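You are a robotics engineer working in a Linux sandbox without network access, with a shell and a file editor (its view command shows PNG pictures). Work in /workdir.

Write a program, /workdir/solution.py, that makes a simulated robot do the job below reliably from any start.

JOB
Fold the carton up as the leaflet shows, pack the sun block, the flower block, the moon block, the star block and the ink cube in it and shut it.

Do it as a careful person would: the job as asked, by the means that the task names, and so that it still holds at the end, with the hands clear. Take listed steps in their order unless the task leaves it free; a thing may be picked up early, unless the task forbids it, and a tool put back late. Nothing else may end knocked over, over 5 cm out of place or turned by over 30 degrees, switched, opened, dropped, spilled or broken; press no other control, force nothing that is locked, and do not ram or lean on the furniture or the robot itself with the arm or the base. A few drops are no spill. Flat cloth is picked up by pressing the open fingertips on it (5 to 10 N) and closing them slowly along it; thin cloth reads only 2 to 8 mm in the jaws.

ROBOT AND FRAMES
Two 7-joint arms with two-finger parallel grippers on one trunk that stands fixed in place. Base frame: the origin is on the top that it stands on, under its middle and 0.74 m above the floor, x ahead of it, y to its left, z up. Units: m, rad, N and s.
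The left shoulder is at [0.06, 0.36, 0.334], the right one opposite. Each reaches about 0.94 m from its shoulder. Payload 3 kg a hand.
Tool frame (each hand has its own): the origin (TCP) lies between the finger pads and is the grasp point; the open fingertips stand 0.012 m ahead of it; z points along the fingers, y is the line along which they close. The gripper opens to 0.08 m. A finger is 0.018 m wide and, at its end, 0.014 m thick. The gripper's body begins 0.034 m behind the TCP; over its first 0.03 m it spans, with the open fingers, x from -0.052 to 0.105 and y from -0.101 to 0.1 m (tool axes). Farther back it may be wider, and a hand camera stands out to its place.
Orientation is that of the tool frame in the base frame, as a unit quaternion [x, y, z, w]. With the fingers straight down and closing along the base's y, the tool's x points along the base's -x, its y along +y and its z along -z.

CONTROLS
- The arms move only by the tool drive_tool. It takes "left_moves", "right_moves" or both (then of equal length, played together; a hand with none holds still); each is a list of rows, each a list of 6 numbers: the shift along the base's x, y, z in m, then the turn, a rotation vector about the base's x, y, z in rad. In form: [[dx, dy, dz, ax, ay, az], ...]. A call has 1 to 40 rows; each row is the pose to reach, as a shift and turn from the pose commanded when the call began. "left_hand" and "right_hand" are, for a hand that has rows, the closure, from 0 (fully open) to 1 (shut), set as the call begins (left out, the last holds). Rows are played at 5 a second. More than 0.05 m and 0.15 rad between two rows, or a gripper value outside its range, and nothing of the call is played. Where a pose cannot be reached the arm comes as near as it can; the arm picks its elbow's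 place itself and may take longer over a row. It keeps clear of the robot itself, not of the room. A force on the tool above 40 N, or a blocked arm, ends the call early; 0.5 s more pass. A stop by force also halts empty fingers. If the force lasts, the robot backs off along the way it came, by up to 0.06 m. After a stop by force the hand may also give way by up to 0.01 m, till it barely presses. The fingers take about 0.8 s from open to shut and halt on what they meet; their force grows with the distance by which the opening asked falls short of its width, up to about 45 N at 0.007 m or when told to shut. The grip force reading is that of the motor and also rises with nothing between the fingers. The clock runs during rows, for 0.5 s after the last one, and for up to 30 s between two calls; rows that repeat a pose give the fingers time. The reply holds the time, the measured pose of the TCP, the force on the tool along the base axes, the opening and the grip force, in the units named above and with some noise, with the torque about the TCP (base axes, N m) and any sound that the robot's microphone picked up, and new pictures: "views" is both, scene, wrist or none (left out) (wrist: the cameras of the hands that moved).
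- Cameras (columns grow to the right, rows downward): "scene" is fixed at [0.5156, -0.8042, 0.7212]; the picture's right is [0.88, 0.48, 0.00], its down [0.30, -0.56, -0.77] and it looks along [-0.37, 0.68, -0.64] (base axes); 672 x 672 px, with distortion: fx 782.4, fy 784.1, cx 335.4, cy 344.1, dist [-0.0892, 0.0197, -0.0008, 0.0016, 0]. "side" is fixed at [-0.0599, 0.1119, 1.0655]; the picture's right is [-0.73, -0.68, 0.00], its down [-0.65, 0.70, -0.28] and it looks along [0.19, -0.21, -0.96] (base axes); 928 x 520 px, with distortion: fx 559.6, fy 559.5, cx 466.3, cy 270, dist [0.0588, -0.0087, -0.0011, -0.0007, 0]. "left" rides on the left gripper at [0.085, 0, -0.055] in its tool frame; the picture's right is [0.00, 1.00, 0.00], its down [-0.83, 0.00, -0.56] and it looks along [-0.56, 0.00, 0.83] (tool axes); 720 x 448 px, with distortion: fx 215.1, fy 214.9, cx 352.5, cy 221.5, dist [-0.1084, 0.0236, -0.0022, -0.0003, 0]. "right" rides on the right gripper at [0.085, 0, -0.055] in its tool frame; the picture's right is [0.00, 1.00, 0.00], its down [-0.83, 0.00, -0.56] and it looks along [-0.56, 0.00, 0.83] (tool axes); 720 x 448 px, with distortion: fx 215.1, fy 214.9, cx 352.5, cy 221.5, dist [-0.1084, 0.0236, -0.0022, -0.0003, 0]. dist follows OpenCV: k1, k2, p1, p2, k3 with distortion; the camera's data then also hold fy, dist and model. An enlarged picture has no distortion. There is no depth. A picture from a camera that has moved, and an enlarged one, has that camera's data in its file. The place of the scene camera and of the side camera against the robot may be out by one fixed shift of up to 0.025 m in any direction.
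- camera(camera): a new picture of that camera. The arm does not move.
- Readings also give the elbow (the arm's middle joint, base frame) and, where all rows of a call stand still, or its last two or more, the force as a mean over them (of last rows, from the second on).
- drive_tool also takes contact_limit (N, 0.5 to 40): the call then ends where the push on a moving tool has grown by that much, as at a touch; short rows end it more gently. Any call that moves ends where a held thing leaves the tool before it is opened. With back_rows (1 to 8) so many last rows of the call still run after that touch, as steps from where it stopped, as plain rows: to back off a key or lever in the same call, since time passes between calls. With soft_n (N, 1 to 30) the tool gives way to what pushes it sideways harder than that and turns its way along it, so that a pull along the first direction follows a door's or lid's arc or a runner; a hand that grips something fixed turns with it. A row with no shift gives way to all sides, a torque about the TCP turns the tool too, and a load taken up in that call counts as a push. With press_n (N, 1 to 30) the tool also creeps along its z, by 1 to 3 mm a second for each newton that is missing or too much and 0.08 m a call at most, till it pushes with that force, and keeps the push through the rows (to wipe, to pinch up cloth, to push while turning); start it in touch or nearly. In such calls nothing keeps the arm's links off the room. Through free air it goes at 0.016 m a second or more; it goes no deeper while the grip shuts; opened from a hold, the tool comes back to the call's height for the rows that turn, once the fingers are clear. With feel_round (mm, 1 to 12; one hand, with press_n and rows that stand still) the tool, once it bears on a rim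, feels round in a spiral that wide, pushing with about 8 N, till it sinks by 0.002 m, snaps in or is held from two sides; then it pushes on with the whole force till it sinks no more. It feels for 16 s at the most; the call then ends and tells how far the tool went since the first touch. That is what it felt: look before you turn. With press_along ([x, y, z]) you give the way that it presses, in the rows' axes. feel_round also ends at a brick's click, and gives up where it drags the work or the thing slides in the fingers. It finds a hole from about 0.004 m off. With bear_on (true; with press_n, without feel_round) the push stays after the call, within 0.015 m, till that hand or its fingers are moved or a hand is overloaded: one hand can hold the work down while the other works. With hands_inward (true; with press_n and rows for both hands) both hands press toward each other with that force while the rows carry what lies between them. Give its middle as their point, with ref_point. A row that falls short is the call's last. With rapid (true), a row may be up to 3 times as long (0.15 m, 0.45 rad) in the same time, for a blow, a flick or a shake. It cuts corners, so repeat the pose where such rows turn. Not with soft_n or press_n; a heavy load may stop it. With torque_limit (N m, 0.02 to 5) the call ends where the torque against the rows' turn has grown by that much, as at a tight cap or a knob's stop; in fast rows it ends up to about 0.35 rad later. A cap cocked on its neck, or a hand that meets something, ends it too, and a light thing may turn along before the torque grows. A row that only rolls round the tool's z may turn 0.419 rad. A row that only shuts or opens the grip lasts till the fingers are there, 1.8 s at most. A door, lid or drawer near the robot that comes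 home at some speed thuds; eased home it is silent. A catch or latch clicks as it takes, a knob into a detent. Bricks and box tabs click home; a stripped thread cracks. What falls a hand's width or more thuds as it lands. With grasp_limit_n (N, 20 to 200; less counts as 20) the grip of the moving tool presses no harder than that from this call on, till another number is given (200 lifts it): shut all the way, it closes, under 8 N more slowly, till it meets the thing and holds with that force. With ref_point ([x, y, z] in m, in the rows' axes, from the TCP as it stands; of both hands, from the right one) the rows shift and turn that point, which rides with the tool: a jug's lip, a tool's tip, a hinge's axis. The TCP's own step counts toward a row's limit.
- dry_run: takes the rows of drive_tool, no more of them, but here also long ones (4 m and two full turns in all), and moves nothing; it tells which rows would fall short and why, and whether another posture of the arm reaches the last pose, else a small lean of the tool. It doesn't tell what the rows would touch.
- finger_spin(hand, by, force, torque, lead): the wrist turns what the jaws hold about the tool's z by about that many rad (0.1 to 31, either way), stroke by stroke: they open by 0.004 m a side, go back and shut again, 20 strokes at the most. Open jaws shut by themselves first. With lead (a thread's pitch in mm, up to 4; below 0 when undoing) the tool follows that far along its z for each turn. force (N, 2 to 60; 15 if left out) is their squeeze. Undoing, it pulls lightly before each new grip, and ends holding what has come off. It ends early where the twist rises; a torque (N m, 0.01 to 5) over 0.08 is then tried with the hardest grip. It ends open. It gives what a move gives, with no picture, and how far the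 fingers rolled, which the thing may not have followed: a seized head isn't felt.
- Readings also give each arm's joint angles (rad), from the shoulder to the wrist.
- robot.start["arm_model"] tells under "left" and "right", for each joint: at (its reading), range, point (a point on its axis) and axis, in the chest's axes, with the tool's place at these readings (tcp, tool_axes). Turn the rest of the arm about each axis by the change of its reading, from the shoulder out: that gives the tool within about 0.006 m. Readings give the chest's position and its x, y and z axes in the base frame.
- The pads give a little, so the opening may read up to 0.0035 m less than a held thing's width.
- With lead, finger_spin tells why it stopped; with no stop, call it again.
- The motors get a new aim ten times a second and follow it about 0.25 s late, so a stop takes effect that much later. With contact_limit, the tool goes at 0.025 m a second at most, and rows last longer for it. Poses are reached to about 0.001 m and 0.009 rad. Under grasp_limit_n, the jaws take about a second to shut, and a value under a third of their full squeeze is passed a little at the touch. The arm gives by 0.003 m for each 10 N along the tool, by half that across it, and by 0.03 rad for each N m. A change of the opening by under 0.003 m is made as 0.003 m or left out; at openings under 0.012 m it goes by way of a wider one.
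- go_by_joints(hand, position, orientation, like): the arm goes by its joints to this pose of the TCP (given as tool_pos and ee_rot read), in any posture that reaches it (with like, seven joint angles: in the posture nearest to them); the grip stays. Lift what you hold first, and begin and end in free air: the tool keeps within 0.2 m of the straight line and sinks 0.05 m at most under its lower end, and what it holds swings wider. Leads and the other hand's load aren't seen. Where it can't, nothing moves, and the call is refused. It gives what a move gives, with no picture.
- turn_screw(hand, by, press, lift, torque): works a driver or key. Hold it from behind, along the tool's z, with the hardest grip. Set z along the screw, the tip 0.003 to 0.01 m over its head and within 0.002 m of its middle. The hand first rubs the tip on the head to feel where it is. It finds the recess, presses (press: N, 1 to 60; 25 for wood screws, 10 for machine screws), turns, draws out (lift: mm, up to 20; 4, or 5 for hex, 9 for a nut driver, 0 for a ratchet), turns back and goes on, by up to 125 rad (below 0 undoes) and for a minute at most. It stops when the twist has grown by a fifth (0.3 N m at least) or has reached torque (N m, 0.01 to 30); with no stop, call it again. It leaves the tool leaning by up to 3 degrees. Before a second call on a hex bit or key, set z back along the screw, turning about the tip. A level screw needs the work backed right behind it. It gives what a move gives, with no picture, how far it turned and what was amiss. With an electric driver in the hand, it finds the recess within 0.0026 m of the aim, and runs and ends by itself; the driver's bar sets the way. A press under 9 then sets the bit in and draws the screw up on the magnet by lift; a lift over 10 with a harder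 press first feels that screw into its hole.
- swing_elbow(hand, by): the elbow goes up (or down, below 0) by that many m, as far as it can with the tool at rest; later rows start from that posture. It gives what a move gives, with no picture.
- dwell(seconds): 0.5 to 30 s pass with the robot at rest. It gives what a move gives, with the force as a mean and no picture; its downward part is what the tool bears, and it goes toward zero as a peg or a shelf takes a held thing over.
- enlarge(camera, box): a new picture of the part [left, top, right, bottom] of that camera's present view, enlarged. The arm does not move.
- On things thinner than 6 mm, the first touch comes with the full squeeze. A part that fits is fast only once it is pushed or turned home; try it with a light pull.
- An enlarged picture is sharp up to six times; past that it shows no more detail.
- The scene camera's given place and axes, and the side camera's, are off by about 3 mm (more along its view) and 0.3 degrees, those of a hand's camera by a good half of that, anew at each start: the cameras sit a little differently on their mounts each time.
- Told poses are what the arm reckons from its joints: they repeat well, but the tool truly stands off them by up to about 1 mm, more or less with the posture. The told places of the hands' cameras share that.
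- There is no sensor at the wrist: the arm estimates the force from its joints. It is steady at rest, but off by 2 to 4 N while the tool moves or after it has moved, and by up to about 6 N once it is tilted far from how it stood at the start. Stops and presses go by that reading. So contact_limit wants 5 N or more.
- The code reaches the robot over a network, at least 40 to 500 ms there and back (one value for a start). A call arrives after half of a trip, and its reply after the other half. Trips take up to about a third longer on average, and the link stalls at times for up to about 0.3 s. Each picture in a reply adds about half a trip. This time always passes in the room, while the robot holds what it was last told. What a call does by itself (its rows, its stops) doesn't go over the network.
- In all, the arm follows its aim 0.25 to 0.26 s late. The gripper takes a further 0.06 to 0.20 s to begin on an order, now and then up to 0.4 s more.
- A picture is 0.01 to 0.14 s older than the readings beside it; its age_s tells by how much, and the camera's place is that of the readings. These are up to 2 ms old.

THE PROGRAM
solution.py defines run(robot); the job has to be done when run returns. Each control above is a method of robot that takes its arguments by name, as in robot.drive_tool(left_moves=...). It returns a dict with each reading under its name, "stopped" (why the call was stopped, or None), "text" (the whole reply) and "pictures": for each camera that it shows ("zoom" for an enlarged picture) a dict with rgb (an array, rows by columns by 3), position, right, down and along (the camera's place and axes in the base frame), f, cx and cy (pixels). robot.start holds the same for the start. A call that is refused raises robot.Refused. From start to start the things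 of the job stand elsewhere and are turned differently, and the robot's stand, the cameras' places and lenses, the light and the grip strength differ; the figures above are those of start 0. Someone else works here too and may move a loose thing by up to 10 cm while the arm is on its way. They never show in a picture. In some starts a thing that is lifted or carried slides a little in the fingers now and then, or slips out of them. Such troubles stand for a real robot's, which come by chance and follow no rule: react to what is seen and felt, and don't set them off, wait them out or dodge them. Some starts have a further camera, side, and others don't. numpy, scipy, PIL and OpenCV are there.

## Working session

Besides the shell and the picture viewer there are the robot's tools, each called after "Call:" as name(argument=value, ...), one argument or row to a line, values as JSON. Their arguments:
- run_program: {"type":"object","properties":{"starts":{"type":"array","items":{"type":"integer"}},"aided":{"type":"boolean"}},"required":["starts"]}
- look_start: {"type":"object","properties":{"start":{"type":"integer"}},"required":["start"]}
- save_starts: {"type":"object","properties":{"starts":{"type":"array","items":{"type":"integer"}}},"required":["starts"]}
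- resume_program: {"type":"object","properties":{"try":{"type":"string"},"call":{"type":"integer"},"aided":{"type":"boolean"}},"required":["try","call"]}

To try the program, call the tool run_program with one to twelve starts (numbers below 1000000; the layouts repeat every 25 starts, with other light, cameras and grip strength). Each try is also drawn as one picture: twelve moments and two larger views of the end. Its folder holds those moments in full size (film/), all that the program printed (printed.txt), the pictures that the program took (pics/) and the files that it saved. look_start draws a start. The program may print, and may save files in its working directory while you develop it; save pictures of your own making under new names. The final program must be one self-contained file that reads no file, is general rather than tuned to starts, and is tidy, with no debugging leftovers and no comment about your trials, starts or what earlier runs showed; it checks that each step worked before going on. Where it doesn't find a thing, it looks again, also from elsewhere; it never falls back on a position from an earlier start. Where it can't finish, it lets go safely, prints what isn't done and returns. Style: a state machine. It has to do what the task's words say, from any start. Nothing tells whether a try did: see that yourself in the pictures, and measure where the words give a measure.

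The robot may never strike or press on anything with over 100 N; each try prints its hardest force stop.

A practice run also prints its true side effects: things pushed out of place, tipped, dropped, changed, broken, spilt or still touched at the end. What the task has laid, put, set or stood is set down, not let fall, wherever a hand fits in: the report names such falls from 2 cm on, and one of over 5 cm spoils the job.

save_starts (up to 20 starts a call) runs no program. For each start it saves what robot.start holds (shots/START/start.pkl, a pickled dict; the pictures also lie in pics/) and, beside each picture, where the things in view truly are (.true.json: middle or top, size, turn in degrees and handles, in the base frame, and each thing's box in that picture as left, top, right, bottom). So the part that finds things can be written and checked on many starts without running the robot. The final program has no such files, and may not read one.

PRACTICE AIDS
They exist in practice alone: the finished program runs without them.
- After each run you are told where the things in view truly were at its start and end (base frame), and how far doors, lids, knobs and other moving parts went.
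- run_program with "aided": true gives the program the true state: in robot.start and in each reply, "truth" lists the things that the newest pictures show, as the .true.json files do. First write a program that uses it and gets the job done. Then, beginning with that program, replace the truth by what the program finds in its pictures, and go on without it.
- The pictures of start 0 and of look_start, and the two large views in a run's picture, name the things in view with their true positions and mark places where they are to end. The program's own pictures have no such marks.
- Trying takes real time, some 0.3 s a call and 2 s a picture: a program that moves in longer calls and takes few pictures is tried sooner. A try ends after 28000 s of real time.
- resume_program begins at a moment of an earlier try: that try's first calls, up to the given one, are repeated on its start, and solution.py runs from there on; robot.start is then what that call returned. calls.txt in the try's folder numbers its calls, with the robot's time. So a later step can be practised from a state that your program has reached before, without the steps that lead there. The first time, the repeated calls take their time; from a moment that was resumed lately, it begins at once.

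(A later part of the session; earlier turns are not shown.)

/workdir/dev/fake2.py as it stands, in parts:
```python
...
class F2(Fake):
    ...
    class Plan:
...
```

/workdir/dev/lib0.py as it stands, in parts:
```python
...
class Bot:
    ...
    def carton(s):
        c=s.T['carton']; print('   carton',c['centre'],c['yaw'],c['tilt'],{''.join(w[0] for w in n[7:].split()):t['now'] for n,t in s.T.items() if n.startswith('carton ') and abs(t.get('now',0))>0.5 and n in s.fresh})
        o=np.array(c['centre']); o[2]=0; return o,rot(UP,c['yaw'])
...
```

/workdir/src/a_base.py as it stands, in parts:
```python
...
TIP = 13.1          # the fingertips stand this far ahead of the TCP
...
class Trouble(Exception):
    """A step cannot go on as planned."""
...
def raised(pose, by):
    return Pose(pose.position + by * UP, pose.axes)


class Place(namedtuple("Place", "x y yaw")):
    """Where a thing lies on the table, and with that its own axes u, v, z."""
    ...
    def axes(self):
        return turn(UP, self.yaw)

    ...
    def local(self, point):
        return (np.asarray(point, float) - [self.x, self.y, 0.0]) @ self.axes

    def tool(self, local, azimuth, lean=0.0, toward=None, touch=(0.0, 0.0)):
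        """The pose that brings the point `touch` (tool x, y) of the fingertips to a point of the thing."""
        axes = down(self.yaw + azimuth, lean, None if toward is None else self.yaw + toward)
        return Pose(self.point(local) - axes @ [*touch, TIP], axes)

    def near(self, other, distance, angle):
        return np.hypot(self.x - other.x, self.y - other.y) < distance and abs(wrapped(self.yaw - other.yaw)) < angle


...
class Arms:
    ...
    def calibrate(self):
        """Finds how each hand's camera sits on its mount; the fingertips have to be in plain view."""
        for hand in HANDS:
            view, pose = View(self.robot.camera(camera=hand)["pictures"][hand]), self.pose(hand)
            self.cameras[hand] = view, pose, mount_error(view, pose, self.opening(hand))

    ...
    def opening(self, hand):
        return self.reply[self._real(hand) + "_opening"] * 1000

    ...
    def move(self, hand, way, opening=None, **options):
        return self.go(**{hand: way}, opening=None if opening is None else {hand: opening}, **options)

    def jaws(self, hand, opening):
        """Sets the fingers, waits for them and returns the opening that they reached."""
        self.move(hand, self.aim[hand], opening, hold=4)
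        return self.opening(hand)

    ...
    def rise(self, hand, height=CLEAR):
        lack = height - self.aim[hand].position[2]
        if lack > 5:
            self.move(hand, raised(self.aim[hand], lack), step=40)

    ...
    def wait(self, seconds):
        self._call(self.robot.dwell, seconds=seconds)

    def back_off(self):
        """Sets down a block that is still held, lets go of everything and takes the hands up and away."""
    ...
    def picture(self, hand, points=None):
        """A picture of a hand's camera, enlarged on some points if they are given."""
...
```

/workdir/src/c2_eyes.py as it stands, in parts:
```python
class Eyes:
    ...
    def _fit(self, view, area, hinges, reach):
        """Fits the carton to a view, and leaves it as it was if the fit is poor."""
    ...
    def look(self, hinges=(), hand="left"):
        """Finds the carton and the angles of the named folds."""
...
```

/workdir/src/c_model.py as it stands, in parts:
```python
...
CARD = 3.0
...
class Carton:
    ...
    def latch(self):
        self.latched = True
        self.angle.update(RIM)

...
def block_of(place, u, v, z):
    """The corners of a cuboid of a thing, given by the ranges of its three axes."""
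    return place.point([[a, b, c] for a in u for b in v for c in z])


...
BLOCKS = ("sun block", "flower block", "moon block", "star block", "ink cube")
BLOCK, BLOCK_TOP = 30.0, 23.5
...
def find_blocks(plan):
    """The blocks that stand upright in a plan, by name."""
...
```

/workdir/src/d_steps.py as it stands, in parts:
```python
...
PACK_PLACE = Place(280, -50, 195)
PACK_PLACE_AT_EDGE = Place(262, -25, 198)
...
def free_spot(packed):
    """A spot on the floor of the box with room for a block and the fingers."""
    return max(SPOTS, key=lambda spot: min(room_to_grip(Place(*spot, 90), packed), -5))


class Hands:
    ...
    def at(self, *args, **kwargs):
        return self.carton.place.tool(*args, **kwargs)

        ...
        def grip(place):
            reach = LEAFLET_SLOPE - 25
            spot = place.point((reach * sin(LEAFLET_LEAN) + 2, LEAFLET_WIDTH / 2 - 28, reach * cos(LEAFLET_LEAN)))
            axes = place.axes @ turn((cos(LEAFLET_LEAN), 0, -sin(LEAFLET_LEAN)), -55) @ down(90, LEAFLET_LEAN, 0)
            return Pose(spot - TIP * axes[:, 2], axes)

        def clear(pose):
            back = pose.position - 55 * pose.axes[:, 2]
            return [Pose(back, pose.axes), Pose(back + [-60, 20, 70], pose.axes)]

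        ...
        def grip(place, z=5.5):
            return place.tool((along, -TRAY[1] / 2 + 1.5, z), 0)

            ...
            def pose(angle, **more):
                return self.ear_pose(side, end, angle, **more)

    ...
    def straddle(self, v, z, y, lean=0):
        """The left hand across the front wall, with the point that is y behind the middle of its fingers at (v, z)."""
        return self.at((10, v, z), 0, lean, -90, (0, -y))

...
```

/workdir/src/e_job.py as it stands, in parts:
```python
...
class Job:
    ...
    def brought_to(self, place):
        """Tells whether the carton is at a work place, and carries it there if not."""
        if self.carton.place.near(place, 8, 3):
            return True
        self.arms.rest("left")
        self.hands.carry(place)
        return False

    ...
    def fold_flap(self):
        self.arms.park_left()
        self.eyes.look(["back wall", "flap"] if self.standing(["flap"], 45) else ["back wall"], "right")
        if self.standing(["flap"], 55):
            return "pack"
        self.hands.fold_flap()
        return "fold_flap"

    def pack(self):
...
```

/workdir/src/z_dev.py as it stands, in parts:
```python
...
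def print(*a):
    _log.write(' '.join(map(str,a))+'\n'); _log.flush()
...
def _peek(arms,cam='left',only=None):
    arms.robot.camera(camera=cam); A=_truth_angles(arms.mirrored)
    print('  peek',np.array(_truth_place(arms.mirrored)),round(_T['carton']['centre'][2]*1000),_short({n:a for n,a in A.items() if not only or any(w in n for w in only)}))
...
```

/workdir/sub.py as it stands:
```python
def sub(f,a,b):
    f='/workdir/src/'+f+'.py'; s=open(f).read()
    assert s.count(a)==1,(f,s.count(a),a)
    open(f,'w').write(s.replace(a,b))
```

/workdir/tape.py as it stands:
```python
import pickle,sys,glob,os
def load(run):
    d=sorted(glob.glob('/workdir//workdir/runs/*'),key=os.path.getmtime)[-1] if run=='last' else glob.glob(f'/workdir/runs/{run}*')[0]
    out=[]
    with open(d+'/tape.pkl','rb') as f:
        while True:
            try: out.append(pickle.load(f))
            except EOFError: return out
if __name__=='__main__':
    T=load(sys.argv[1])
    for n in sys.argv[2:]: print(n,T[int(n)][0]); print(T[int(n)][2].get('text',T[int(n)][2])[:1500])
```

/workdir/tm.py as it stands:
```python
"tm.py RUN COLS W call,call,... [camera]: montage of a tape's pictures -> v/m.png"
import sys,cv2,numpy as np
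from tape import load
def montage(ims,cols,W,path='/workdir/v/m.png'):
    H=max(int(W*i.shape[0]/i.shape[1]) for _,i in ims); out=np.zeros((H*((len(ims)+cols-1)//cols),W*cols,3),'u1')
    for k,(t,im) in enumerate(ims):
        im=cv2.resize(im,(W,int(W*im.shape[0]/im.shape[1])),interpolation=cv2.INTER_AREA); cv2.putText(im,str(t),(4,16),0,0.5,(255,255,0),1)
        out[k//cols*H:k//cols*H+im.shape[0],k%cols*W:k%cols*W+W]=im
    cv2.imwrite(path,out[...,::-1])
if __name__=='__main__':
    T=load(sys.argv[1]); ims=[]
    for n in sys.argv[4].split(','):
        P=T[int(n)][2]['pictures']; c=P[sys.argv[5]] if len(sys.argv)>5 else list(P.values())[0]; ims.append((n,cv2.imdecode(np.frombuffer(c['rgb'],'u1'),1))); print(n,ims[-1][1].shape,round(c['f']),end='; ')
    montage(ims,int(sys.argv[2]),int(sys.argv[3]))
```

View /workdir/v/m.png

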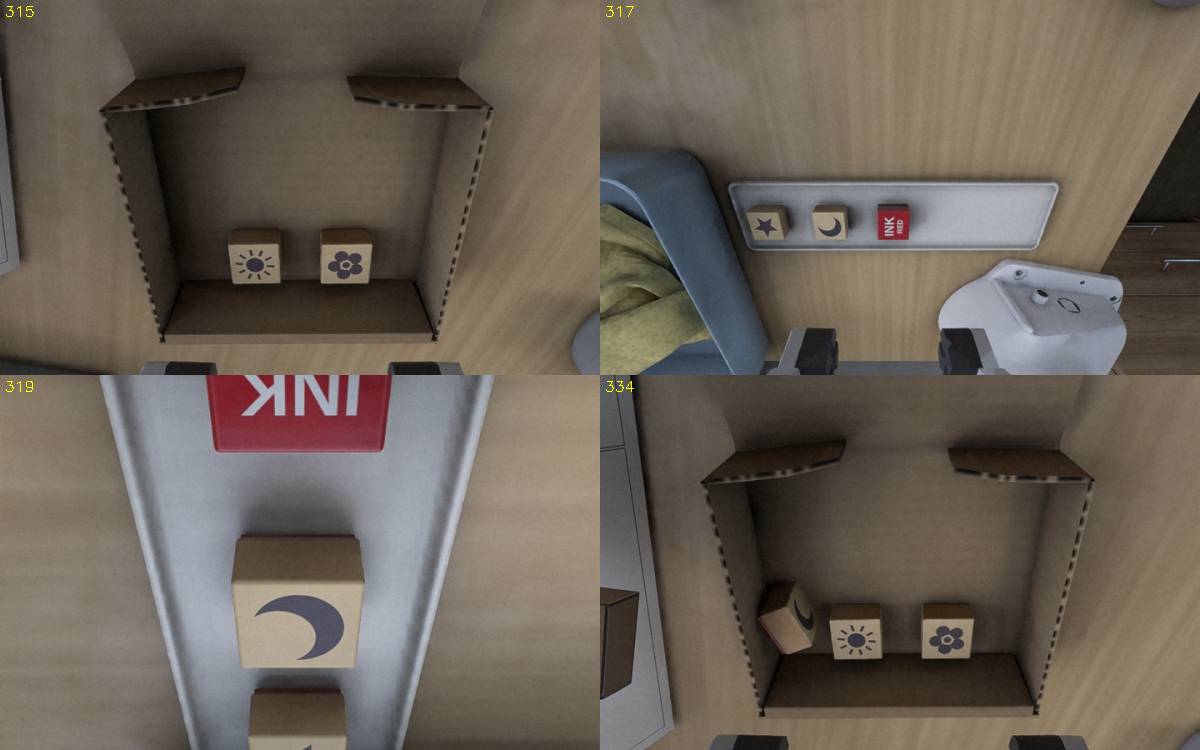

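```bash
cd /workdir; ./lg 104_start254 92 118; ./lg 104_start305 132 152
```

```text
/workdir/runs/104_start254
#92 drive r=333,-140,45 F=0,2,0 op=2
#93 drive r=341,-60,46 F=-2,0,-3 op=2
#94 drive r=341,-60,46 F=-1,0,-3 op=30
STATE fold_ears
#95 drive r=342,-60,140 F=-2,-1,-3 op=30
#96 go_by r=350,-480,330 F=-2,0,-3 op=30
#97 go_by l=285,-100,260 F=-1,0,1 op=48
#98 enlar
  see [259.5 -41.  180. ] q=0.49 ns=78 nbe=2 fs=83 | err [ 0.5 -2.   0. ] 
#99 go_by l=380,300,330 F=-0,0,0 op=48
#100 go_by r=298,-169,140 F=0,-1,-2 op=30
#101 drive r=298,-169,21 F=-1,0,-1 op=56
#102 drive r=299,-168,16 F=0,-2,2 op=56 STOP stopped in row 7 (right hand): the force on the tool passed its limit at 40 N (the readings are from after the stop); th
Trouble while trying to fold in the ears: stopped in row 7 (right hand): the force on the tool passed its limit at 40 N (the readings are from after the stop); the commanded pose is now the measured one
#103 drive r=300,-169,16 F=-0,-2,1 op=76
#104 drive r=299,-169,60 F=-0,-1,-3 op=76
#105 drive r=299,-168,140 F=-0,1,-1 op=76
#106 go_by r=350,-480,330 F=-1,-0,-3 op=76
STATE fold_ears
#107 go_by l=284,-101,260 F=-0,1,0 op=48
#108 enlar
  see [257.2 -39.5 183.1] q=0.48 ns=74 fs=72 fbe=-2 | err [-0.8 -1.5  0.1] 
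#109 go_by l=380,300,330 F=1,-1,0 op=48
#110 go_by r=351,-54,140 F=2,-2,-2 op=76
#111 drive r=351,-55,83 F=-1,-1,-4 op=30
#112 drive r=351,-55,45 F=-1,0,-2 op=30
#113 drive r=340,-55,46 F=-1,-2,0 op=2
#114 drive r=342,-60,46 F=-3,-1,-0 op=2
#115 drive r=342,-60,46 F=-2,-1,-2 op=30
STATE fold_ears
#116 drive r=342,-60,140 F=-1,0,-1 op=30
#117 go_by r=350,-480,330 F=-1,-1,-1 op=30
#118 go_by l=285,-100,260 F=-1,-0,0 op=48
/workdir/runs/104_start305
#132 drive r=333,-140,45 F=0,1,1 op=2
#133 drive r=342,-60,46 F=-0,0,-0 op=2
#134 drive r=342,-60,46 F=-1,0,-1 op=30
STATE fold_ears
#135 drive r=342,-61,140 F=-1,-0,0 op=30
#136 go_by r=349,-480,330 F=1,0,-1 op=30
#137 go_by l=285,-100,260 F=-2,-1,1 op=48
#138 enlar
  see [261.8 -40.8 179.6] q=0.43 ns=77 nbe=2 fs=84 fbe=-3 | err [ 2.8 -2.8 -0.4] 
#139 go_by l=380,300,330 F=-1,-2,2 op=48
#140 go_by r=298,-170,140 F=-0,1,-0 op=30
#141 drive r=299,-169,21 F=-1,0,0 op=56
#142 drive r=299,-169,16 F=-2,0,0 op=56 STOP stopped in row 6 (right hand): the force on the tool passed its limit at 40 N (the readings are from after the stop); th
Trouble while trying to fold in the ears: stopped in row 6 (right hand): the force on the tool passed its limit at 40 N (the readings are from after the stop); the commanded pose is now the measured one
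#143 drive r=300,-169,16 F=-1,1,1 op=76
#144 drive r=299,-169,60 F=-0,1,-0 op=76
#145 drive r=300,-169,140 F=-0,1,-1 op=76
#146 go_by r=350,-480,330 F=1,2,-1 op=76
STATE fold_ears
#147 go_by l=286,-101,260 F=-2,-2,1 op=48
#148 enlar
  see [259.5 -39.5 181.5] q=0.43 ns=78 fs=69 ffe=-2 | err [-0.5 -2.5  0.5] 
#149 go_by l=380,301,330 F=-0,-1,1 op=48
#150 go_by r=301,-166,140 F=0,-1,-0 op=76
#151 drive r=300,-167,21 F=-1,0,-1 op=56
#152 drive r=301,-166,15 F=-1,-0,20 op=56
```

```bash
cd /workdir; cat dev/m3.py; python3 dev/m3.py 104 | cut -c1-260
```

```text
import glob,re,os,sys
for r in sorted(glob.glob('/workdir/runs/'+sys.argv[1]+'_*')):
    L=open(r+'/log.txt').read().split('\n')
    if 'STATE fold_front' not in L or 'STATE fold_wings' not in L: continue
    i=L.index('STATE fold_front'); e=L.index('STATE fold_wings'); s=''
    for k in range(i+25,e):
        m=re.search(r'[lr]=-?\d+,-?\d+,(-?\d+) F=\S+,(-?\d+) op=(\d+)',L[k])
        if m and int(m[1])<23 and ('dwell' in L[k+1]): s+=f' {m[3]}:{m[1]}/{m[2]}'+('!!' if 'passed its' in L[k] else '!' if 'STOP' in L[k] else '')
        s+='*'*L[k].count('click')
    print(os.path.basename(r),s)
104_start241  26:17/-1! 30:17/25 21:19/27 16:20/0! 10:18/26**
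104_start254  23:18/4! 29:17/28 9:19/2!**
104_start302  25:17/0!! 29:16/26 9:19/1! 14:18/22**
104_start303  24:18/24 29:17/25 17:19/2! 14:18/22**
104_start305  23:18/2!! 28:17/28 9:18/26**
104_start306  21:19/2! 29:18/4! 9:19/1!**
104_start308  25:18/29 26:17/30 9:20/2! 14:18/29**
104_start309  23:19/4!! 28:17/28 9:19/28**
104_start310  25:17/27 29:17/26 20:19/29 19:19/29 17:19/3! 15:20/10! 21:19/2! 29:17/27 9:18/25**
104_start324  24:18/1!! 28:17/25 20:19/2! 19:19/27 17:19/0! 16:19/29 22:18/3! 29:17/26 9:20/2! 14:18/24**
104_start326  24:19/0! 29:17/27 22:18/24 20:19/26 18:19/30 17:19/3! 22:19/5! 29:17/26 10:20/2! 14:20/29 10:19/26**
104_start349  21:20/7! 27:20/8! 9:19/4!**
```

```bash
cd /workdir; grep -H "Trouble\|TROUBLE" runs/0[6-9]*/log.txt runs/1*/log.txt | sed 's/runs\///; s/\/log.txt//' | cut -c1-150 | awk -F: '{k=$2":"$3; c[k]++; e[k]=e[k]" "$1} END{for(k in c)print c[k],k,substr(e[k],1,80)}' | sort -rn | head -40; cat src/b_view.py | sed -n 60,182p
```

```text
24 TROUBLE pack: a pose was out of reach  080_start103 080_start103 080_start103 080_start103 080_start103 080_start103 0
11 Trouble while trying to pack the blocks: the moon block is not to be seen  104_start302 104_start302 104_start302 104_start302 104_start302 104_start302 1
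10 TROUBLE fold_front: stopped in row 13 (right hand)  089_start324 089_start324 089_start324 089_start324 089_start324 089_start349 0
9 TROUBLE pack: it found no way there; nothing moved  080_start103 083_start218 083_start218 083_start218 083_start218 083_start218 0
5 TROUBLE fold_front: stopped in row 8 (left hand)  080_start108 080_start108 080_start108 080_start108 080_start108
4 TROUBLE fold_sides: stopped in row 5 (right hand)  083_start202 083_start205 083_start212 083_start212
4 TROUBLE fold_ears: stopped in row 4 (right hand)  083_start206 083_start212 083_start213 083_start223
4     raise Trouble(stopped):  060_start7 061_start7 071_start105 071_start120
3 <run_path>.Trouble: a pose was out of reach  063_start7 073_start120 080_start103
3     raise Trouble("a pose was out of reach"):  063_start7 073_start120 080_start103
2 TROUBLE fold_ears: stopped in row 2 (right hand)  085_start204 085_start246
2 <run_path>.Trouble: stopped in row 5 (left hand)  061_start7 071_start105
2 <run_path>.Trouble: sides  076_start101 076_start124
2     raise Trouble("sides"):  076_start101 076_start124
1 Trouble while trying to pack the blocks: stopped in row 25 (right hand)  104_start302
1 Trouble while trying to fold in the ears: stopped in row 7 (right hand)  104_start254
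1 Trouble while trying to fold in the ears: stopped in row 6 (right hand)  104_start305
1 TROUBLE stopped in row 8 (left hand): the force on the tool passed its limit at 40 N (the readings are from after the stop); the commanded   062_start7
1 TROUBLE stopped in row 6 (left hand): the force on the tool passed its limit at 40 N (the readings are from after the stop); the commanded   062_start7
1 TROUBLE stopped in row 4 (left hand): the force on the tool passed its limit at 40 N (the readings are from after the stop); the commanded   062_start7
1 TROUBLE stopped in row 12 (right hand): the force on the tool passed its limit at 45 N (the readings are from after the stop); the comman  102_start257
1 TROUBLE pack: what was held slipped from the fingers  083_start218
1 TROUBLE it found no way there; nothing moved:  102_start257
1 TROUBLE fold_sides: stopped in row 5 (left hand)  083_start212
1 TROUBLE fold_sides: it found no way there; nothing moved  083_start205
1 <run_path>.Trouble: the fingers missed the side wall  066_start7
1 <run_path>.Trouble: the fingers met the leaflet too early  067_start7
1 <run_path>.Trouble: stopped in row 4 (left hand)  060_start7
1 <run_path>.Trouble: stopped in row 3 (left hand)  071_start120
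1     raise Trouble("the fingers missed the side wall"):  066_start7
1     raise Trouble("the fingers met the leaflet too early"):  067_start7
def blurred(image, sigma):
    return cv2.GaussianBlur(image, (0, 0), sigma)


def disc(size):
    return cv2.getStructuringElement(cv2.MORPH_ELLIPSE, (size, size))


def sampled(image, pixels):
    """The values of an image between its pixels; beyond its rim they are those of the rim."""
    pixels = np.clip(pixels, 0, np.array(image.shape[1::-1]) - 1.001)
    (column, row), (x, y) = pixels.astype(int).T, (pixels % 1).T.reshape(2, -1, *[1] * (image.ndim - 2))
    return ((1 - y) * ((1 - x) * image[row, column] + x * image[row, column + 1])
            + y * ((1 - x) * image[row + 1, column] + x * image[row + 1, column + 1]))


def climbed(score, values, steps, halvings=2):
    """Goes uphill by the given steps, and then by smaller ones."""
    values = np.array(values, float)
    best = score(values)
    for size in 0.5 ** np.arange(halvings + 1):
        moved = True
        while moved:
            moved = False
            for step in np.r_[steps, -steps] * size:
                new = score(values + step)
                if new > best:
                    values, best, moved = values + step, new, True
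    return values


class Plan:
    """A picture redrawn as from straight above, with a pixel to the mm at some height, and the edges in it.

    Card is told from the table by its yellowness, log(green / blue), which shadows and the light's colour hardly change.
    """

    def __init__(self, view, around, height=0.0, contrast=1.0):
        self.eye, self.height, self.corner = view.position, height, np.zeros(2)
        bounds = self.pixels(around)
        self.corner = np.floor(bounds.min(0))
        columns, rows = np.ceil(bounds.max(0) - self.corner).astype(int)
        x, y = np.meshgrid(np.arange(columns) + self.corner[0], np.arange(rows) + self.corner[1])
        source = view.project(np.dstack([x, y, np.full_like(x, height)])).astype(np.float32)
        self.colour = np.log(cv2.remap(view.rgb.astype(np.float32), source, None, cv2.INTER_LINEAR) + 4)
        limit = np.minimum(view.rgb.shape[1::-1], [np.inf, view.centre[1] + view.FINGERTIPS * view.focal[1]]) - 1
        self.seen = cv2.erode(((source > 0) & (source < limit)).all(2).astype(np.uint8), disc(9), borderValue=0)
        self.yellow = self.colour[..., 1] - self.colour[..., 2]
        self.light = self.colour.mean(2)
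        self.edges = self._edges(contrast)

    def _edges(self, contrast):
        def slopes(image):
            return np.array([cv2.Sobel(image, -1, 1, 0), cv2.Sobel(image, -1, 0, 1)]) / 8

        # A step in yellowness counts less again if it is far greater than the one sought.
        step = slopes(blurred(self.yellow, 1.2)) / (0.012 * contrast)
        step /= np.hypot(np.hypot(*step), 1) * (1 + (np.hypot(*step) / 4) ** 2)
        edge = slopes(blurred(self.light, 0.8)) / (0.03 * contrast)
        x, y = edge / np.hypot(np.hypot(*edge), 1)

        # Flutes are the only edges whose brightness changes along them as well as across.
        dx, dy = slopes(self.light)
        xx, xy, yy = (blurred(product, 1.3) for product in (dx * dx, dx * dy, dy * dy))
        weaker, stronger = ((xx + yy + sign * np.hypot(xx - yy, 2 * xy)) / 2 for sign in (-1, 1))
        flutes = np.sqrt(np.maximum(weaker - 0.03 * stronger, 0))
        flutes = flutes / (flutes + 0.08)
        return np.dstack([*step, x * x - y * y, 2 * x * y, 3 * (flutes - blurred(flutes, 6))]) * self.seen[..., None]

    def _scale(self, points):
        return (self.eye[2] - self.height) / np.maximum(self.eye[2] - points[..., 2:], 20)

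    def pixels(self, points):
        return self.eye[:2] + (points[..., :2] - self.eye[:2]) * self._scale(points) - self.corner

    def _probes(self, marks, place):
        """Where marks fall in the plan, and the pattern of edges that each stands for."""
        points = place.point(marks.points)
        pixels = self.pixels(points)
        along = (self.pixels(points + marks.along @ place.axes.T) - pixels) / self._scale(points)
        length = np.linalg.norm(along, axis=1) + 1e-6
        x, y = along[:, 1] / length, -along[:, 0] / length
        step, edge, dark = marks.weights.T * np.minimum(length, 1)
        pattern = np.c_[step * x, step * y, edge * (x * x - y * y), edge * 2 * x * y, dark]
        return pixels.astype(np.float32), pattern.astype(np.float32), self._scale(points)

    def support(self, marks, place):
        """How well the picture bears out each mark, and how well it would at best."""
        pixels, pattern, _ = self._probes(marks, place)
        found = sampled(self.edges, pixels)
        return (found * pattern).sum(1), np.linalg.norm(pattern, axis=1) * sampled(self.seen, pixels)

    def score(self, marks, place):
        found, best = self.support(marks, place)
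        return found.sum() - 0.1 * best.sum()

    def quality(self, marks, place):
        found, best = self.support(marks, place)
        return found.sum() / max(best.sum(), 0.6 * np.linalg.norm(marks.weights, axis=1).sum())

    def search(self, marks, guess, reach, swing, step=4.0):
        """The place that suits the marks best within `reach` (one value, or x and y) and `swing` degrees of a guess."""
        few = Marks(*(part[::1 + len(marks.points) // 160] for part in marks))
        coarse = np.pad(blurred(self.edges, 0.55 * step), ((1, 1), (1, 1), (0, 0)))
        rows, columns = coarse.shape[:2]
        shifts = [np.arange(-(span // step), span // step + 1, dtype=np.float32) * step for span in np.broadcast_to(reach, 2)]
        lever = np.linalg.norm(few.points[:, :2], axis=1).mean()
        tried = []
        for yaw in guess.yaw + np.linspace(-swing, swing, 1 + 2 * int(np.radians(swing) * lever / step + 1)):
            pixels, pattern, scale = self._probes(few, guess._replace(yaw=yaw))
            column, row = (np.clip(pixels[:, [axis]] + scale * shifts[axis] + 1.5, 0, size - 1).astype(np.int32)
                           for axis, size in enumerate((columns, rows)))
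            found = coarse.reshape(rows * columns, -1).take(row[:, :, None] * columns + column[:, None, :], axis=0)
            scores = (found.reshape(len(pixels), -1, found.shape[-1]) @ pattern[:, :, None]).sum(0).reshape(found.shape[1:3])
            j, i = np.unravel_index(scores.argmax(), scores.shape)
            tried.append((scores.max(), Place(guess.x + shifts[0][i], guess.y + shifts[1][j], yaw)))
        return max((self.refine(marks, place, step / 2) for _, place in sorted(tried)[-5:]), key=lambda place: self.score(marks, place))

    def refine(self, marks, place, step=1.0):
        lever = np.radians(np.linalg.norm(marks.points[:, :2], axis=1).mean())
        return Place(*climbed(lambda values: self.score(marks, Place(*values)), place, np.diag([step, step, step / lever])))
```

```bash
cd /workdir; cat my mx; cat dev/x2.py; ./lg 083_start218 | grep -B6 -A3 slipped
```

```text
#!/bin/bash
# my FILE : practice build that runs experiment(job) of FILE from the start
cd /workdir; ./mk >/dev/null
cat $1 >> solution.py
cat >> solution.py <<'F'
def _until(job,state,stop):
    while state!=stop:
        print('STATE',state)
        try: state=getattr(job,state)()
        except Trouble as t: print('TROUBLE',t); job.arms.back_off()
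def _inner(robot): experiment(Job(robot))
F
python3 -m py_compile solution.py && echo ok
#!/bin/bash
# mx RUN CALL FILE : practice build that replays a tape and then runs experiment(job) of FILE
cd /workdir; ./mk $1 $2 >/dev/null
cat $3 >> solution.py
cat >> solution.py <<'F'
class _Live(BaseException): pass
def _inner(robot):
    job=Job(robot); call=Arms._call
    def guard(self,control,**k):
        if robot._n>=len(robot._old)-1 and Arms._call is guard: Arms._call=call; raise _Live
        return call(self,control,**k)
    Arms._call=guard
    try:
        state='survey'
        while state:
            try: state=getattr(job,state)()
            except Trouble: job.arms.back_off()
    except _Live: experiment(job)
F
python3 -m py_compile solution.py && echo ok
def experiment(job):
    arms,self,c=job.arms,job.hands,job.carton
    arms.calibrate()
    c.place=Place(279,-52,196); c.latch(); c.angle.update({'back wall':32,'flap':65,'near wing':92,'far wing':95,'near back ear':91,'far back ear':84})
    arms.aim['left']=arms.PARK
    go=arms.go; n=[0]
    def g(left=None,right=None,**k):
        if k.get('step') in (4,1.5) and left is not None and n[0]<2:
            n[0]+=1; left=None
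            if right is None: return True
        return go(left,right,**k)
    arms.go=g
    for k in range(3):
        print('STATE shut')
        try:
            if job.shut()!='shut': break
        except Trouble as t: print('TROUBLE',t); arms.back_off()
        _peek(arms,'scene',('back w','lid','flap','wing'))
#308    moon block [242. 212. 180.] err [-1.  0.  0.]
#316 swing r=306,-49,75 F=0,-1,1 op=38 right hand out of reach, approached as far as the arm can: row 1
#318   see [278.5 -54.2 195.5] q=0.68 fw=89 wt=86 iw=94 bw=26 f=66 ns=89 nfe=90 nbe=91 nw=89 fs=89 ffe=90 fbe=84 fw=96 | err [-1.5 -1.2 -0.5] 
#318   packed moon[ -27.   -1. -180.] sun [ -26.  -34. -180.] flow[  29.  -35. -180.]
#322    star block [303.9 211.1 181.4] err [-0.1 -0.9  1.4]
#326 drive r=224,38,77 F=-0,1,3 op=0 STOP stopped in row 18 (right hand): the held thing left the tool; the commanded pose is now the measured one
#326 TROUBLE pack: what was held slipped from the fingers
#332   see [279.8 -53.8 195.8] q=0.67 fw=89 wt=86 iw=94 bw=26 f=66 ns=89 nfe=90 nbe=91 nw=89 fs=89 ffe=90 fbe=84 fw=96 | err [-0.2 -0.8 -0.2] 
#334   see [278.5 -54.5 195.5] q=0.67 fw=89 wt=86 iw=94 bw=26 f=66 ns=89 nfe=90 nbe=91 nw=89 fs=89 ffe=90 fbe=84 fw=96 | err [-1.5 -1.5 -0.5] 
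#334   packed moon[ -26.   -2. -180.] flow[  29.  -35. -180.] sun [ -26.  -34. -180.]
```

```bash
cd /workdir; ./lg 083_start218 322 345 | cut -c1-170;  ./lg 083_start218 | tail -8; python3 tm.py 083_start218 2 600 322,332,334,336 
```

```text
/workdir/runs/083_start218
#322 enlar
   star block [303.9 211.1 181.4] err [-0.1 -0.9  1.4]
#323 drive r=301,211,48 F=-2,-1,4 op=48
#324 drive r=301,211,24 F=-2,1,3 op=48
#325 drive r=301,211,24 F=-2,2,2 op=29
#326 drive r=224,38,77 F=-0,1,3 op=0 STOP stopped in row 18 (right hand): the held thing left the tool; the commanded pose is now the measured one
TROUBLE pack: what was held slipped from the fingers
#327 drive r=224,38,76 F=-0,1,3 op=20
#328 drive r=226,29,121 F=-1,-1,4 op=20
#329 drive r=226,30,200 F=-0,0,2 op=20
#330 go_by r=350,-480,330 F=-1,-1,4 op=20
STATE pack
#331 go_by r=306,-98,273 F=0,-1,3 op=20
#332 enlar
  see [279.8 -53.8 195.8] q=0.67 fw=89 wt=86 iw=94 bw=26 f=66 ns=89 nfe=90 nbe=91 nw=89 fs=89 ffe=90 fbe=84 fw=96 | err [-0.2 -0.8 -0.2] 
#333 drive r=292,-97,182 F=-2,-2,3 op=20
#334 enlar
  see [278.5 -54.5 195.5] q=0.67 fw=89 wt=86 iw=94 bw=26 f=66 ns=89 nfe=90 nbe=91 nw=89 fs=89 ffe=90 fbe=84 fw=96 | err [-1.5 -1.5 -0.5] 
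  packed moon[ -26.   -2. -180.] flow[  29.  -35. -180.] sun [ -26.  -34. -180.]
#335 go_by r=200,170,200 F=-0,-1,2 op=20
#336 enlar
#337 REFUSED it found no way there; nothing moved
TROUBLE pack: it found no way there; nothing moved
#338 drive r=200,170,200 F=-0,-1,2 op=40
#339 drive r=200,170,245 F=-1,0,1 op=40
#340 go_by r=350,-480,330 F=-1,0,4 op=40
STATE pack
#341 go_by r=306,-99,273 F=-2,-2,2 op=40
#342 enlar
  see [279.2 -53.2 195.8] q=0.66 fw=89 wt=86 iw=94 bw=26 f=66 ns=89 nfe=90 nbe=91 nw=89 fs=89 ffe=90 fbe=84 fw=96 | err [-0.8 -0.2 -0.2] 
#343 drive r=291,-96,183 F=1,0,3 op=40
#344 enlar
  see [278.5 -54.2 195.5] q=0.66 fw=89 wt=86 iw=94 bw=26 f=66 ns=89 nfe=90 nbe=91 nw=89 fs=89 ffe=90 fbe=84 fw=96 | err [-1.5 -1.2 -0.5] 
  packed moon[ -26.   -3. -181.] sun [ -26.  -32. -179.] flow[  29.  -35. -180.]
#345 go_by r=200,170,200 F=-0,-1,3 op=40
#397 REFUSED it found no way there; nothing moved
#397 TROUBLE pack: it found no way there; nothing moved
#402   see [279.5 -53.2 195.8] q=0.68 fw=89 wt=86 iw=94 bw=26 f=66 ns=89 nfe=90 nbe=91 nw=89 fs=89 ffe=90 fbe=84 fw=96 | err [-0.5 -0.2 -0.2] 
#404   see [278.5 -54.2 195.5] q=0.66 fw=89 wt=86 iw=94 bw=26 f=66 ns=89 nfe=90 nbe=91 nw=89 fs=89 ffe=90 fbe=84 fw=96 | err [-1.5 -1.2 -0.5] 
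#404   packed moon[ -25.   -3. -180.] sun [ -26.  -32. -181.] flow[  29.  -35. -180.]
#407 REFUSED it found no way there; nothing moved
#407 TROUBLE pack: it found no way there; nothing moved
#410 too often pack
322 (450, 720, 3) 679; 332 (450, 720, 3) 336; 334 (450, 720, 3) 542; 336 (450, 720, 3) 329; 
```

View /workdir/v/m.png

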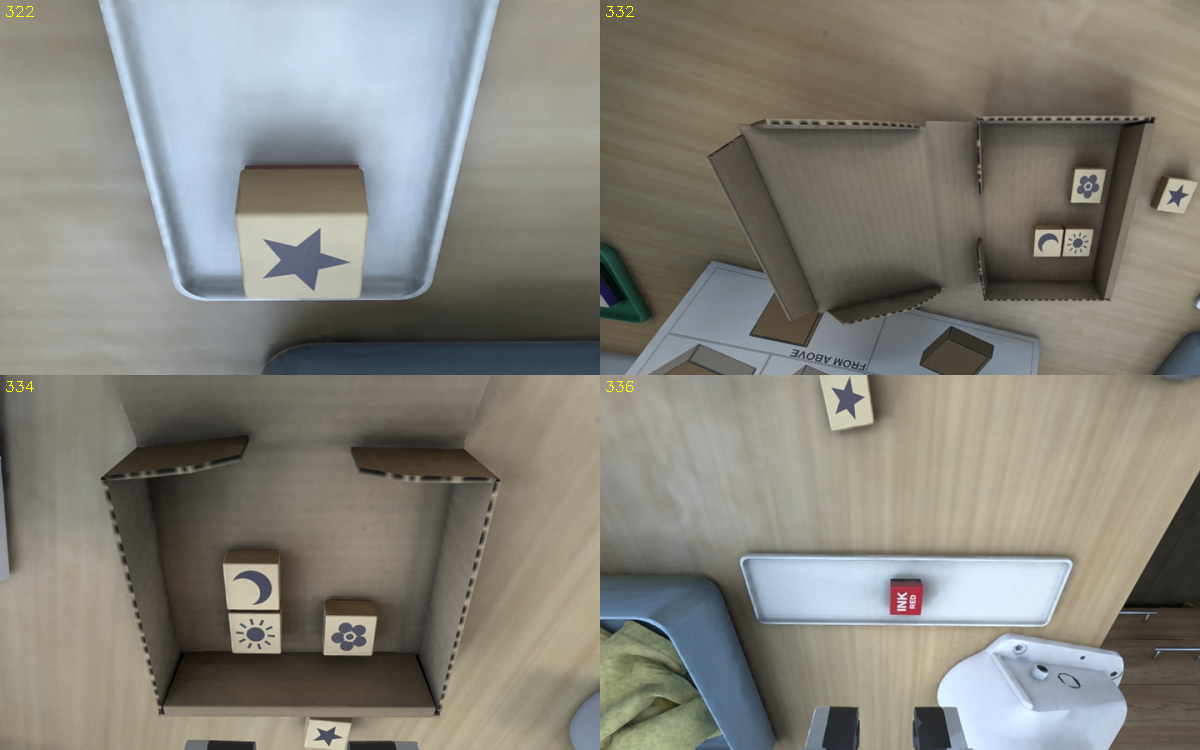

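```bash
cd /workdir; python3 - <<'E'
from sub import sub
sub('d_steps','((-38, 128), 90, "hold lid")','((-38, 143), 90, "hold lid")')
sub('d_steps','''        With the fingers apart, the palm rolls the wall's top flat; with them just shut, it drives the tabs into their slots.
        """
        def fingers(gap, z, roll=0):
            return self.straddle(-74.4, z, -max(gap, 3 * CARD) / 2, -roll)

        arms = self.arms
        for gap, z in ((36, 25), (28, 21), (22, 17), (28, 11)):
            arms.move("left", fingers(gap, z), gap, step=5, hold=2)
        for gap in 3 * (22, 28, 7, 13, 7, 13):
            arms.move("left", fingers(gap, 11), gap, hold=4)
            arms.go(left=fingers(gap, -4, 5 if gap > 20 else 0), step=1.2, hold=2, contact_limit=32)
            arms.wait(3)
            if arms.clicks >= 2:
                break
            arms.go(left=fingers(gap, 11), step=3, hold=1)
''','''        With the fingers close to the wall the palm drives the tabs into their slots; with them apart it rolls the top flat.
        """
        def fingers(gap, z, roll=0):
            return self.straddle(-74.4, z, -max(gap, 3 * CARD) / 2, -roll)

        def press(gap, z, roll=0):
            arms.move("left", fingers(gap, 11), gap, hold=4)
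            arms.go(left=fingers(gap, z, roll), step=1.2, hold=2, contact_limit=30)
            arms.wait(3)
            arms.go(left=fingers(gap, 11), step=3, hold=1)

        arms = self.arms
        for gap, z in ((36, 25), (28, 21), (22, 17)):
            arms.move("left", fingers(gap, z), gap, step=5, hold=2)
        for _ in range(14):
            arms.move("left", fingers(28, 11), 28, step=5, hold=2)
            arms.move("left", fingers(0, 12), 0, hold=5)
            if arms.opening("left") > 11:
                continue
            for gap in (13, 7, 13):
                if arms.clicks < 2:
                    press(gap, -2)
            press(22, -1, 5)
            if arms.clicks >= 2:
                break
''')
sub('d_steps','''    def pack(self, block, spot):
        arms, box = self.arms, self.carton.place
''','''    def fetch(self, block, spot):
        """Picks up a block and holds it over a spot of the box."""
        arms, box = self.arms, self.carton.place
''')
sub('d_steps','''self.at((spot[0], -104, 70), 90, 12)]
        if box.local(grip.position)[1] > -150:
            way = [raised(grip, 62)]
        arms.go(right=way + [self.at((*spot, z), 90, 12) for z in (70, 38)], step=24)
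        arms.go(right=self.at((*spot, 11.5), 90, 12), step=5, hold=1, contact_limit=12)
        arms.jaws("right", 38)
''','''self.at((spot[0], -104, 76), 90, 12)]
        if box.local(grip.position)[1] > -150:
            way = [raised(grip, 64)]
        arms.go(right=[*way, self.at((*spot, 76), 90, 12)], step=24)

    def set_down(self, spot):
        arms = self.arms
        arms.go(right=self.at((*spot, 11.5), 90, 12), step=5, hold=1, contact_limit=12)
        if arms.pose("right").position[2] > TIP + BLOCK_TOP + CARD:
            raise Trouble("the block came down on something")
        arms.jaws("right", 38)
''')
sub('d_steps','''        self.table_end = np.inf
        self.lid_creased = False

''','''        self.table_end = np.inf
        self.lid_creased = False

    @property
    def pack_place(self):
        return PACK_PLACE if PACK_PLACE.x + 60 < self.table_end else PACK_PLACE_AT_EDGE

''')
sub('d_steps','''        self.carton.place = PACK_PLACE if PACK_PLACE.x + 60 < self.table_end else PACK_PLACE_AT_EDGE
''','''        self.carton.place = self.pack_place
''')
sub('a_base','''        self.held = {}      # the width of what each hand holds
''','''        self.held = {}      # for each hand that holds something, its Grip
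''')
sub('a_base','''Pose = namedtuple("Pose", "position axes")
''','''Pose = namedtuple("Pose", "position axes")
Grip = namedtuple("Grip", "width taken_at")
''')
sub('a_base','''if any(self.opening(hand) < width / 2 for hand, width in self.held.items()):''','''if any(self.opening(hand) < grip.width / 2 for hand, grip in self.held.items()):''')
sub('a_base','''        self.held[hand] = self.opening(hand)
''','''        self.held[hand] = Grip(self.opening(hand), self.aim[hand])
''')
sub('a_base','''        """Sets down a block that is still held, lets go of everything and takes the hands up and away."""
        loaded = [hand for hand in self.held if self.opening(hand) > 15]
        self.held.clear()
        for hand in loaded:
            with suppress(Trouble):
                self.move(hand, raised(self.aim[hand], TIP + 8 - self.aim[hand].position[2]), step=5, contact_limit=8)
''','''        """Returns a block that is still held to where it was taken, lets go of everything and takes the hands away."""
        blocks = {hand: grip.taken_at for hand, grip in self.held.items() if self.opening(hand) > 15}
        self.held.clear()
        for hand, home in blocks.items():
            with suppress(Trouble):
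                self.rise(hand, home.position[2] + 70)
                self.move(hand, raised(home, 70))
            with suppress(Trouble):
                self.move(hand, raised(self.aim[hand], home.position[2] - self.aim[hand].position[2]), step=5, contact_limit=8)
''')
sub('c2_eyes','''    def packed(self):
        """Finds the open box, and returns the blocks in it by name, placed in its own axes."""
        if np.linalg.norm(self.carton.place.local(self.arms.aim["right"].position)[:2]) > 150:
            self.look((), "right")
        guess = self.carton.place
        area = block_of(guess, (-110, 110), (-100, 100), (0, 50))
        self.arms.go(right=guess.tool((0, 45, 170), 90))
        view = self.arms.picture("right", area)
        if not (self._fit(view, area, (), 20) and self.carton.place.near(guess, 15, 6)):
            self.look((), "right")
            raise Trouble("the box has moved")
        box = self.carton.place
        inside = {name: Place(*box.local([block.x, block.y, 0])[:2], block.yaw - box.yaw)
                  for name, block in find_blocks(Plan(view, area, BLOCK_TOP)).items()}
''','''    def check_box(self):
        """Makes sure that the open box is still under the right hand; returns a plan at the height of the blocks' tops."""
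        guess = self.carton.place
        area = block_of(guess, (-110, 110), (-100, 100), (0, 50))
        view = self.arms.picture("right", area)
        if not (self._fit(view, area, (), 20) and self.carton.place.near(guess, 15, 6)):
            self.carton.place = guess
            raise Trouble("the box has moved")
        return Plan(view, area, BLOCK_TOP)

    def packed(self):
        """Finds the open box, and returns the blocks in it by name, placed in its own axes."""
        if np.linalg.norm(self.carton.place.local(self.arms.aim["right"].position)[:2]) > 150:
            self.look((), "right")
        self.arms.go(right=self.carton.place.tool((0, 45, 170), 90))
        blocks, box = find_blocks(self.check_box()), self.carton.place
        inside = {name: Place(*box.local([block.x, block.y, 0])[:2], block.yaw - box.yaw) for name, block in blocks.items()}
''')
sub('e_job','''    def brought_to(self, place):
        """Tells whether the carton is at a work place, and carries it there if not."""
        if self.carton.place.near(place, 8, 3):''','''    def brought_to(self, place, distance=8, angle=3):
        """Tells whether the carton is at a work place, and carries it there if not."""
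        if self.carton.place.near(place, distance, angle):''')
sub('e_job','''            return "pack"
        self.hands.fold_flap()
        return "fold_flap"
''','''            return "pack"
        if self.brought_to(self.hands.pack_place, 20, 6):
            self.hands.fold_flap()
        return "fold_flap"
''')
sub('e_job','''        packed = self.eyes.packed()
        missing = [name for name in BLOCKS if name not in packed]
        if not missing:
            return "shut"
        self.hands.pack(self.eyes.block(missing[0]), free_spot(packed.values()))
        return "pack"
''','''        packed = self.eyes.packed()
        if not self.brought_to(self.hands.pack_place, 20, 6):
            return "pack"
        missing = [name for name in BLOCKS if name not in packed]
        if not missing:
            return "shut"
        spot = free_spot(packed.values())
        self.hands.fetch(self.eyes.block(missing[0]), spot)
        self.eyes.check_box()
        self.hands.set_down(spot)
        return "pack"
''')
E
cat > dev/x3.py <<'E'
def experiment(job):
    arms,self,c=job.arms,job.hands,job.carton
    arms.calibrate()
    c.place=Place(279.2,-51,195); c.latch(); c.angle.update({'back wall':29,'flap':65,'near wing':92,'far wing':96,'near back ear':89,'far back ear':84})
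    arms.aim['left']=arms.PARK
    go=arms.go
    def g(left=None,right=None,**k):
        if k.get('step')==24:
            _peek(arms,'scene',('back w',))
            go(right=right[:-2],**k); _peek(arms,'scene',('back w',))
            go(right=right[-2],**k); _peek(arms,'scene',('back w',))
            go(right=right[-1],**k); _peek(arms,'scene',('back w',))
            return True
        return go(left,right,**k)
    arms.go=g
    for k in range(7):
        print('STATE pack')
        try:
            if job.pack()!='pack': break
        except Trouble as t: print('TROUBLE',t); arms.back_off()
E
./my dev/x3.py
```

```text
ok
```

Call:
resume_program(
  try="104_start302",
  call=315,
  aided=true,
)

```text
start 302: the program ran to its end; ended at 999 s after 67 calls; force stops 2, the hardest at 40 N; side effects: order tray was pushed out of place; picture: runs/105_start302/film.png
truly, at the start (base frame, m): carton middle [0.129, -0.153, 0.002], turned -179.0 degrees; sun block middle [0.042, 0.113, 0.014], turned -88.0 degrees; carton inside top [0.129, -0.154, 0.003], turned -179.0 degrees; flower block middle [0.103, 0.115, 0.014], turned -88.0 degrees; moon block middle [0.225, 0.12, 0.014], turned -88.0 degrees; star block middle [0.286, 0.122, 0.014], turned -88.0 degrees; ink cube middle [0.164, 0.118, 0.014], turned -88.0 degrees; box folding leaflet middle [0.473, -0.155, 0.133], turned -84.0 degrees; yellow t-shirt middle [0.481, 0.3, 0.036], its own corners (two of the hem, then the upper outer ends) [[0.402, 0.295, 0.005], [0.474, 0.303, 0.005], [0.53, 0.201, 0.005], [0.426, 0.376, 0.005]], the middle of its top edge [0.565, 0.277, 0.009], 20% lying open; blue basket middle [0.478, 0.29, 0.04], turned -90.0 degrees; carton left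 side middle [0.235, -0.15, 0.002], turned to -0.0 degrees (shut 90.0, open 0.0); carton left front ear middle [0.233, -0.053, 0.002], turned to -0.0 degrees (shut 90.0, open 0.0); carton left back ear middle [0.237, -0.246, 0.002], turned to 0.0 degrees (shut 90.0, open 0.0)
truly, at the end (base frame, m): carton middle [0.28, -0.049, 0.002], turned -165.0 degrees; sun block middle [0.296, -0.009, 0.013], turned -74.0 degrees; carton inside top [0.281, -0.051, 0.003], turned -165.0 degrees; flower block middle [0.243, -0.023, 0.013], turned -74.0 degrees; moon block middle [0.307, -0.042, 0.013], turned 15.0 degrees; star block middle [0.253, -0.056, 0.013], turned 15.0 degrees; ink cube middle [0.289, -0.085, 0.013], turned -74.0 degrees; carton right back ear middle [0.246, -0.13, 0.026], turned to 88.6 degrees (shut 90.0, open 0.0); carton left back ear middle [0.351, -0.104, 0.026], turned to 83.9 degrees (shut 90.0, open 0.0); carton wall top middle [0.262, 0.017, 0.051], turned to 88.6 degrees (shut 90.0, open 0.0); carton back wall middle [0.305, -0.139, 0.014], turned to 29.1 degrees (shut 90.0, open 0.0); carton lid middle [0.326, -0.216, 0.058], turned to -0.2 degrees (shut 90.0, open 0.0); carton left lid wing middle [0.397, -0.19, 0.075], turned to 92.8 degrees (shut 90.0, open 0.0); carton right lid wing middle [0.25, -0.23, 0.075], turned to 90.0 degrees (shut 90.0, open 0.0); carton left side middle [0.359, -0.028, 0.026], turned to 89.5 degrees (shut 90.0, open 0.0); carton right side middle [0.201, -0.071, 0.026], turned to 89.1 degrees (shut 90.0, open 0.0)
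truly, parts that move: carton left side turns from 90 (shut) to 0 (open) degrees: -0 at the start, -0 to 136.5 on the way, 89.5 at the end; carton left front ear turns from 90 (shut) to 0 (open) degrees: -0 at the start, -2.5 to 144.2 on the way, 89.6 at the end; carton left back ear turns from 90 (shut) to 0 (open) degrees: 0 at the start, -2.8 to 141.9 on the way, 83.9 at the end; carton left lid wing turns from 90 (shut) to 0 (open) degrees: 0 at the start, 0 to 155.5 on the way, 92.8 at the end; carton inner wall turns from 90 (shut) to 0 (open) degrees: 0 at the start, 0 to 107.8 on the way, 90.6 at the end; carton wall top turns from 90 (shut) to 0 (open) degrees: -0 at the start, -0.2 to 97.7 on the way, 88.6 at the end; carton front wall turns from 90 (shut) to 0 (open) degrees: -0 at the start, -0 to 90.6 on the way, 89.4 at the end; carton lid flap turns from 90 (shut) to 0 (open) degrees: 0 at the start, 0 to 115.8 on the way, 68.2 at the end
```

```bash
cd /workdir; ./lg 105 | cut -c1-190 | sed 's/fw=89.*|/|/' | head -50
```

```text
/workdir/runs/105_start302
#2 STATE pack
#4   see [281.  -50.2 195.1] q=0.60 | err [ 1.  -0.2  0.1] 
#4   packed flow[  29.  -36. -180.] sun [ -25.  -36. -180.]
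#8    moon block [256. 212. 180.] err [1. 0. 0.]
#12   peek [280. -50. 195.] 2 bw=29
#14   peek [280. -50. 195.] 2 bw=29
#16   peek [280. -50. 195.] 2 bw=29
#18   peek [280. -50. 195.] 2 bw=29
#19   see [280.5 -49.  195.4] q=0.32 | err [0.5 1.  0.4] 
#20 drive r=308,-44,29 F=-2,-1,0 op=29 STOP stopped in row 14 (right hand): the force on the tool changed by as much as was asked; the commanded pose now lies on th
#23 swing r=308,-44,75 F=-1,-2,0 op=38 right hand out of reach, approached as far as the arm can: row 1
#25   see [281. -50. 195.] q=0.59 | err [ 1. -1. -0.] 
#25   packed moon[ -28.   -1. -180.] sun [ -26.  -36. -178.] flow[  29.  -36. -179.]
#29    star block [318. 212. 180.] err [2. 0. 0.]
#33   peek [280. -49. 195.] 2 bw=29
#35   peek [280. -49. 195.] 2 bw=29
#37   peek [280. -49. 195.] 2 bw=29
#39   peek [280. -49. 195.] 2 bw=29
#40   see [280.  -46.5 195.3] q=0.25 | err [-0.   2.5  0.3] 
#44 swing r=254,-57,75 F=0,-0,1 op=38 right hand out of reach, approached as far as the arm can: row 1
#46   see [280.2 -49.8 195. ] q=0.59 | err [ 0.2 -0.8  0. ] 
#46   packed moon[ -28.   -1. -180.] star[  27.   -2. -180.] sun [ -26.  -36. -180.] flow[  28.  -36. -179.]
#50    ink cube [194.5 213.  270. ] err [-0.5  1.   0. ]
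#54   peek [280. -49. 195.] 2 bw=29
#56   peek [280. -49. 195.] 2 bw=29
#58   peek [280. -49. 195.] 2 bw=29
#60   peek [280. -49. 195.] 2 bw=29
#61   see [279.7 -48.5 195.9] q=0.30 | err [-0.3  0.5  0.9] 
#65 swing r=290,-86,75 F=-0,1,1 op=38 right hand out of reach, approached as far as the arm can: row 1
#67   see [280.5 -50.  195.2] q=0.58 | err [ 0.5 -1.   0.2] 
#67   packed ink [  -1.   35. -179.] star[  27.   -2. -180.] moon[ -28.   -1. -180.] sun [ -26.  -36. -180.] flow[  28.  -36. -179.]
```

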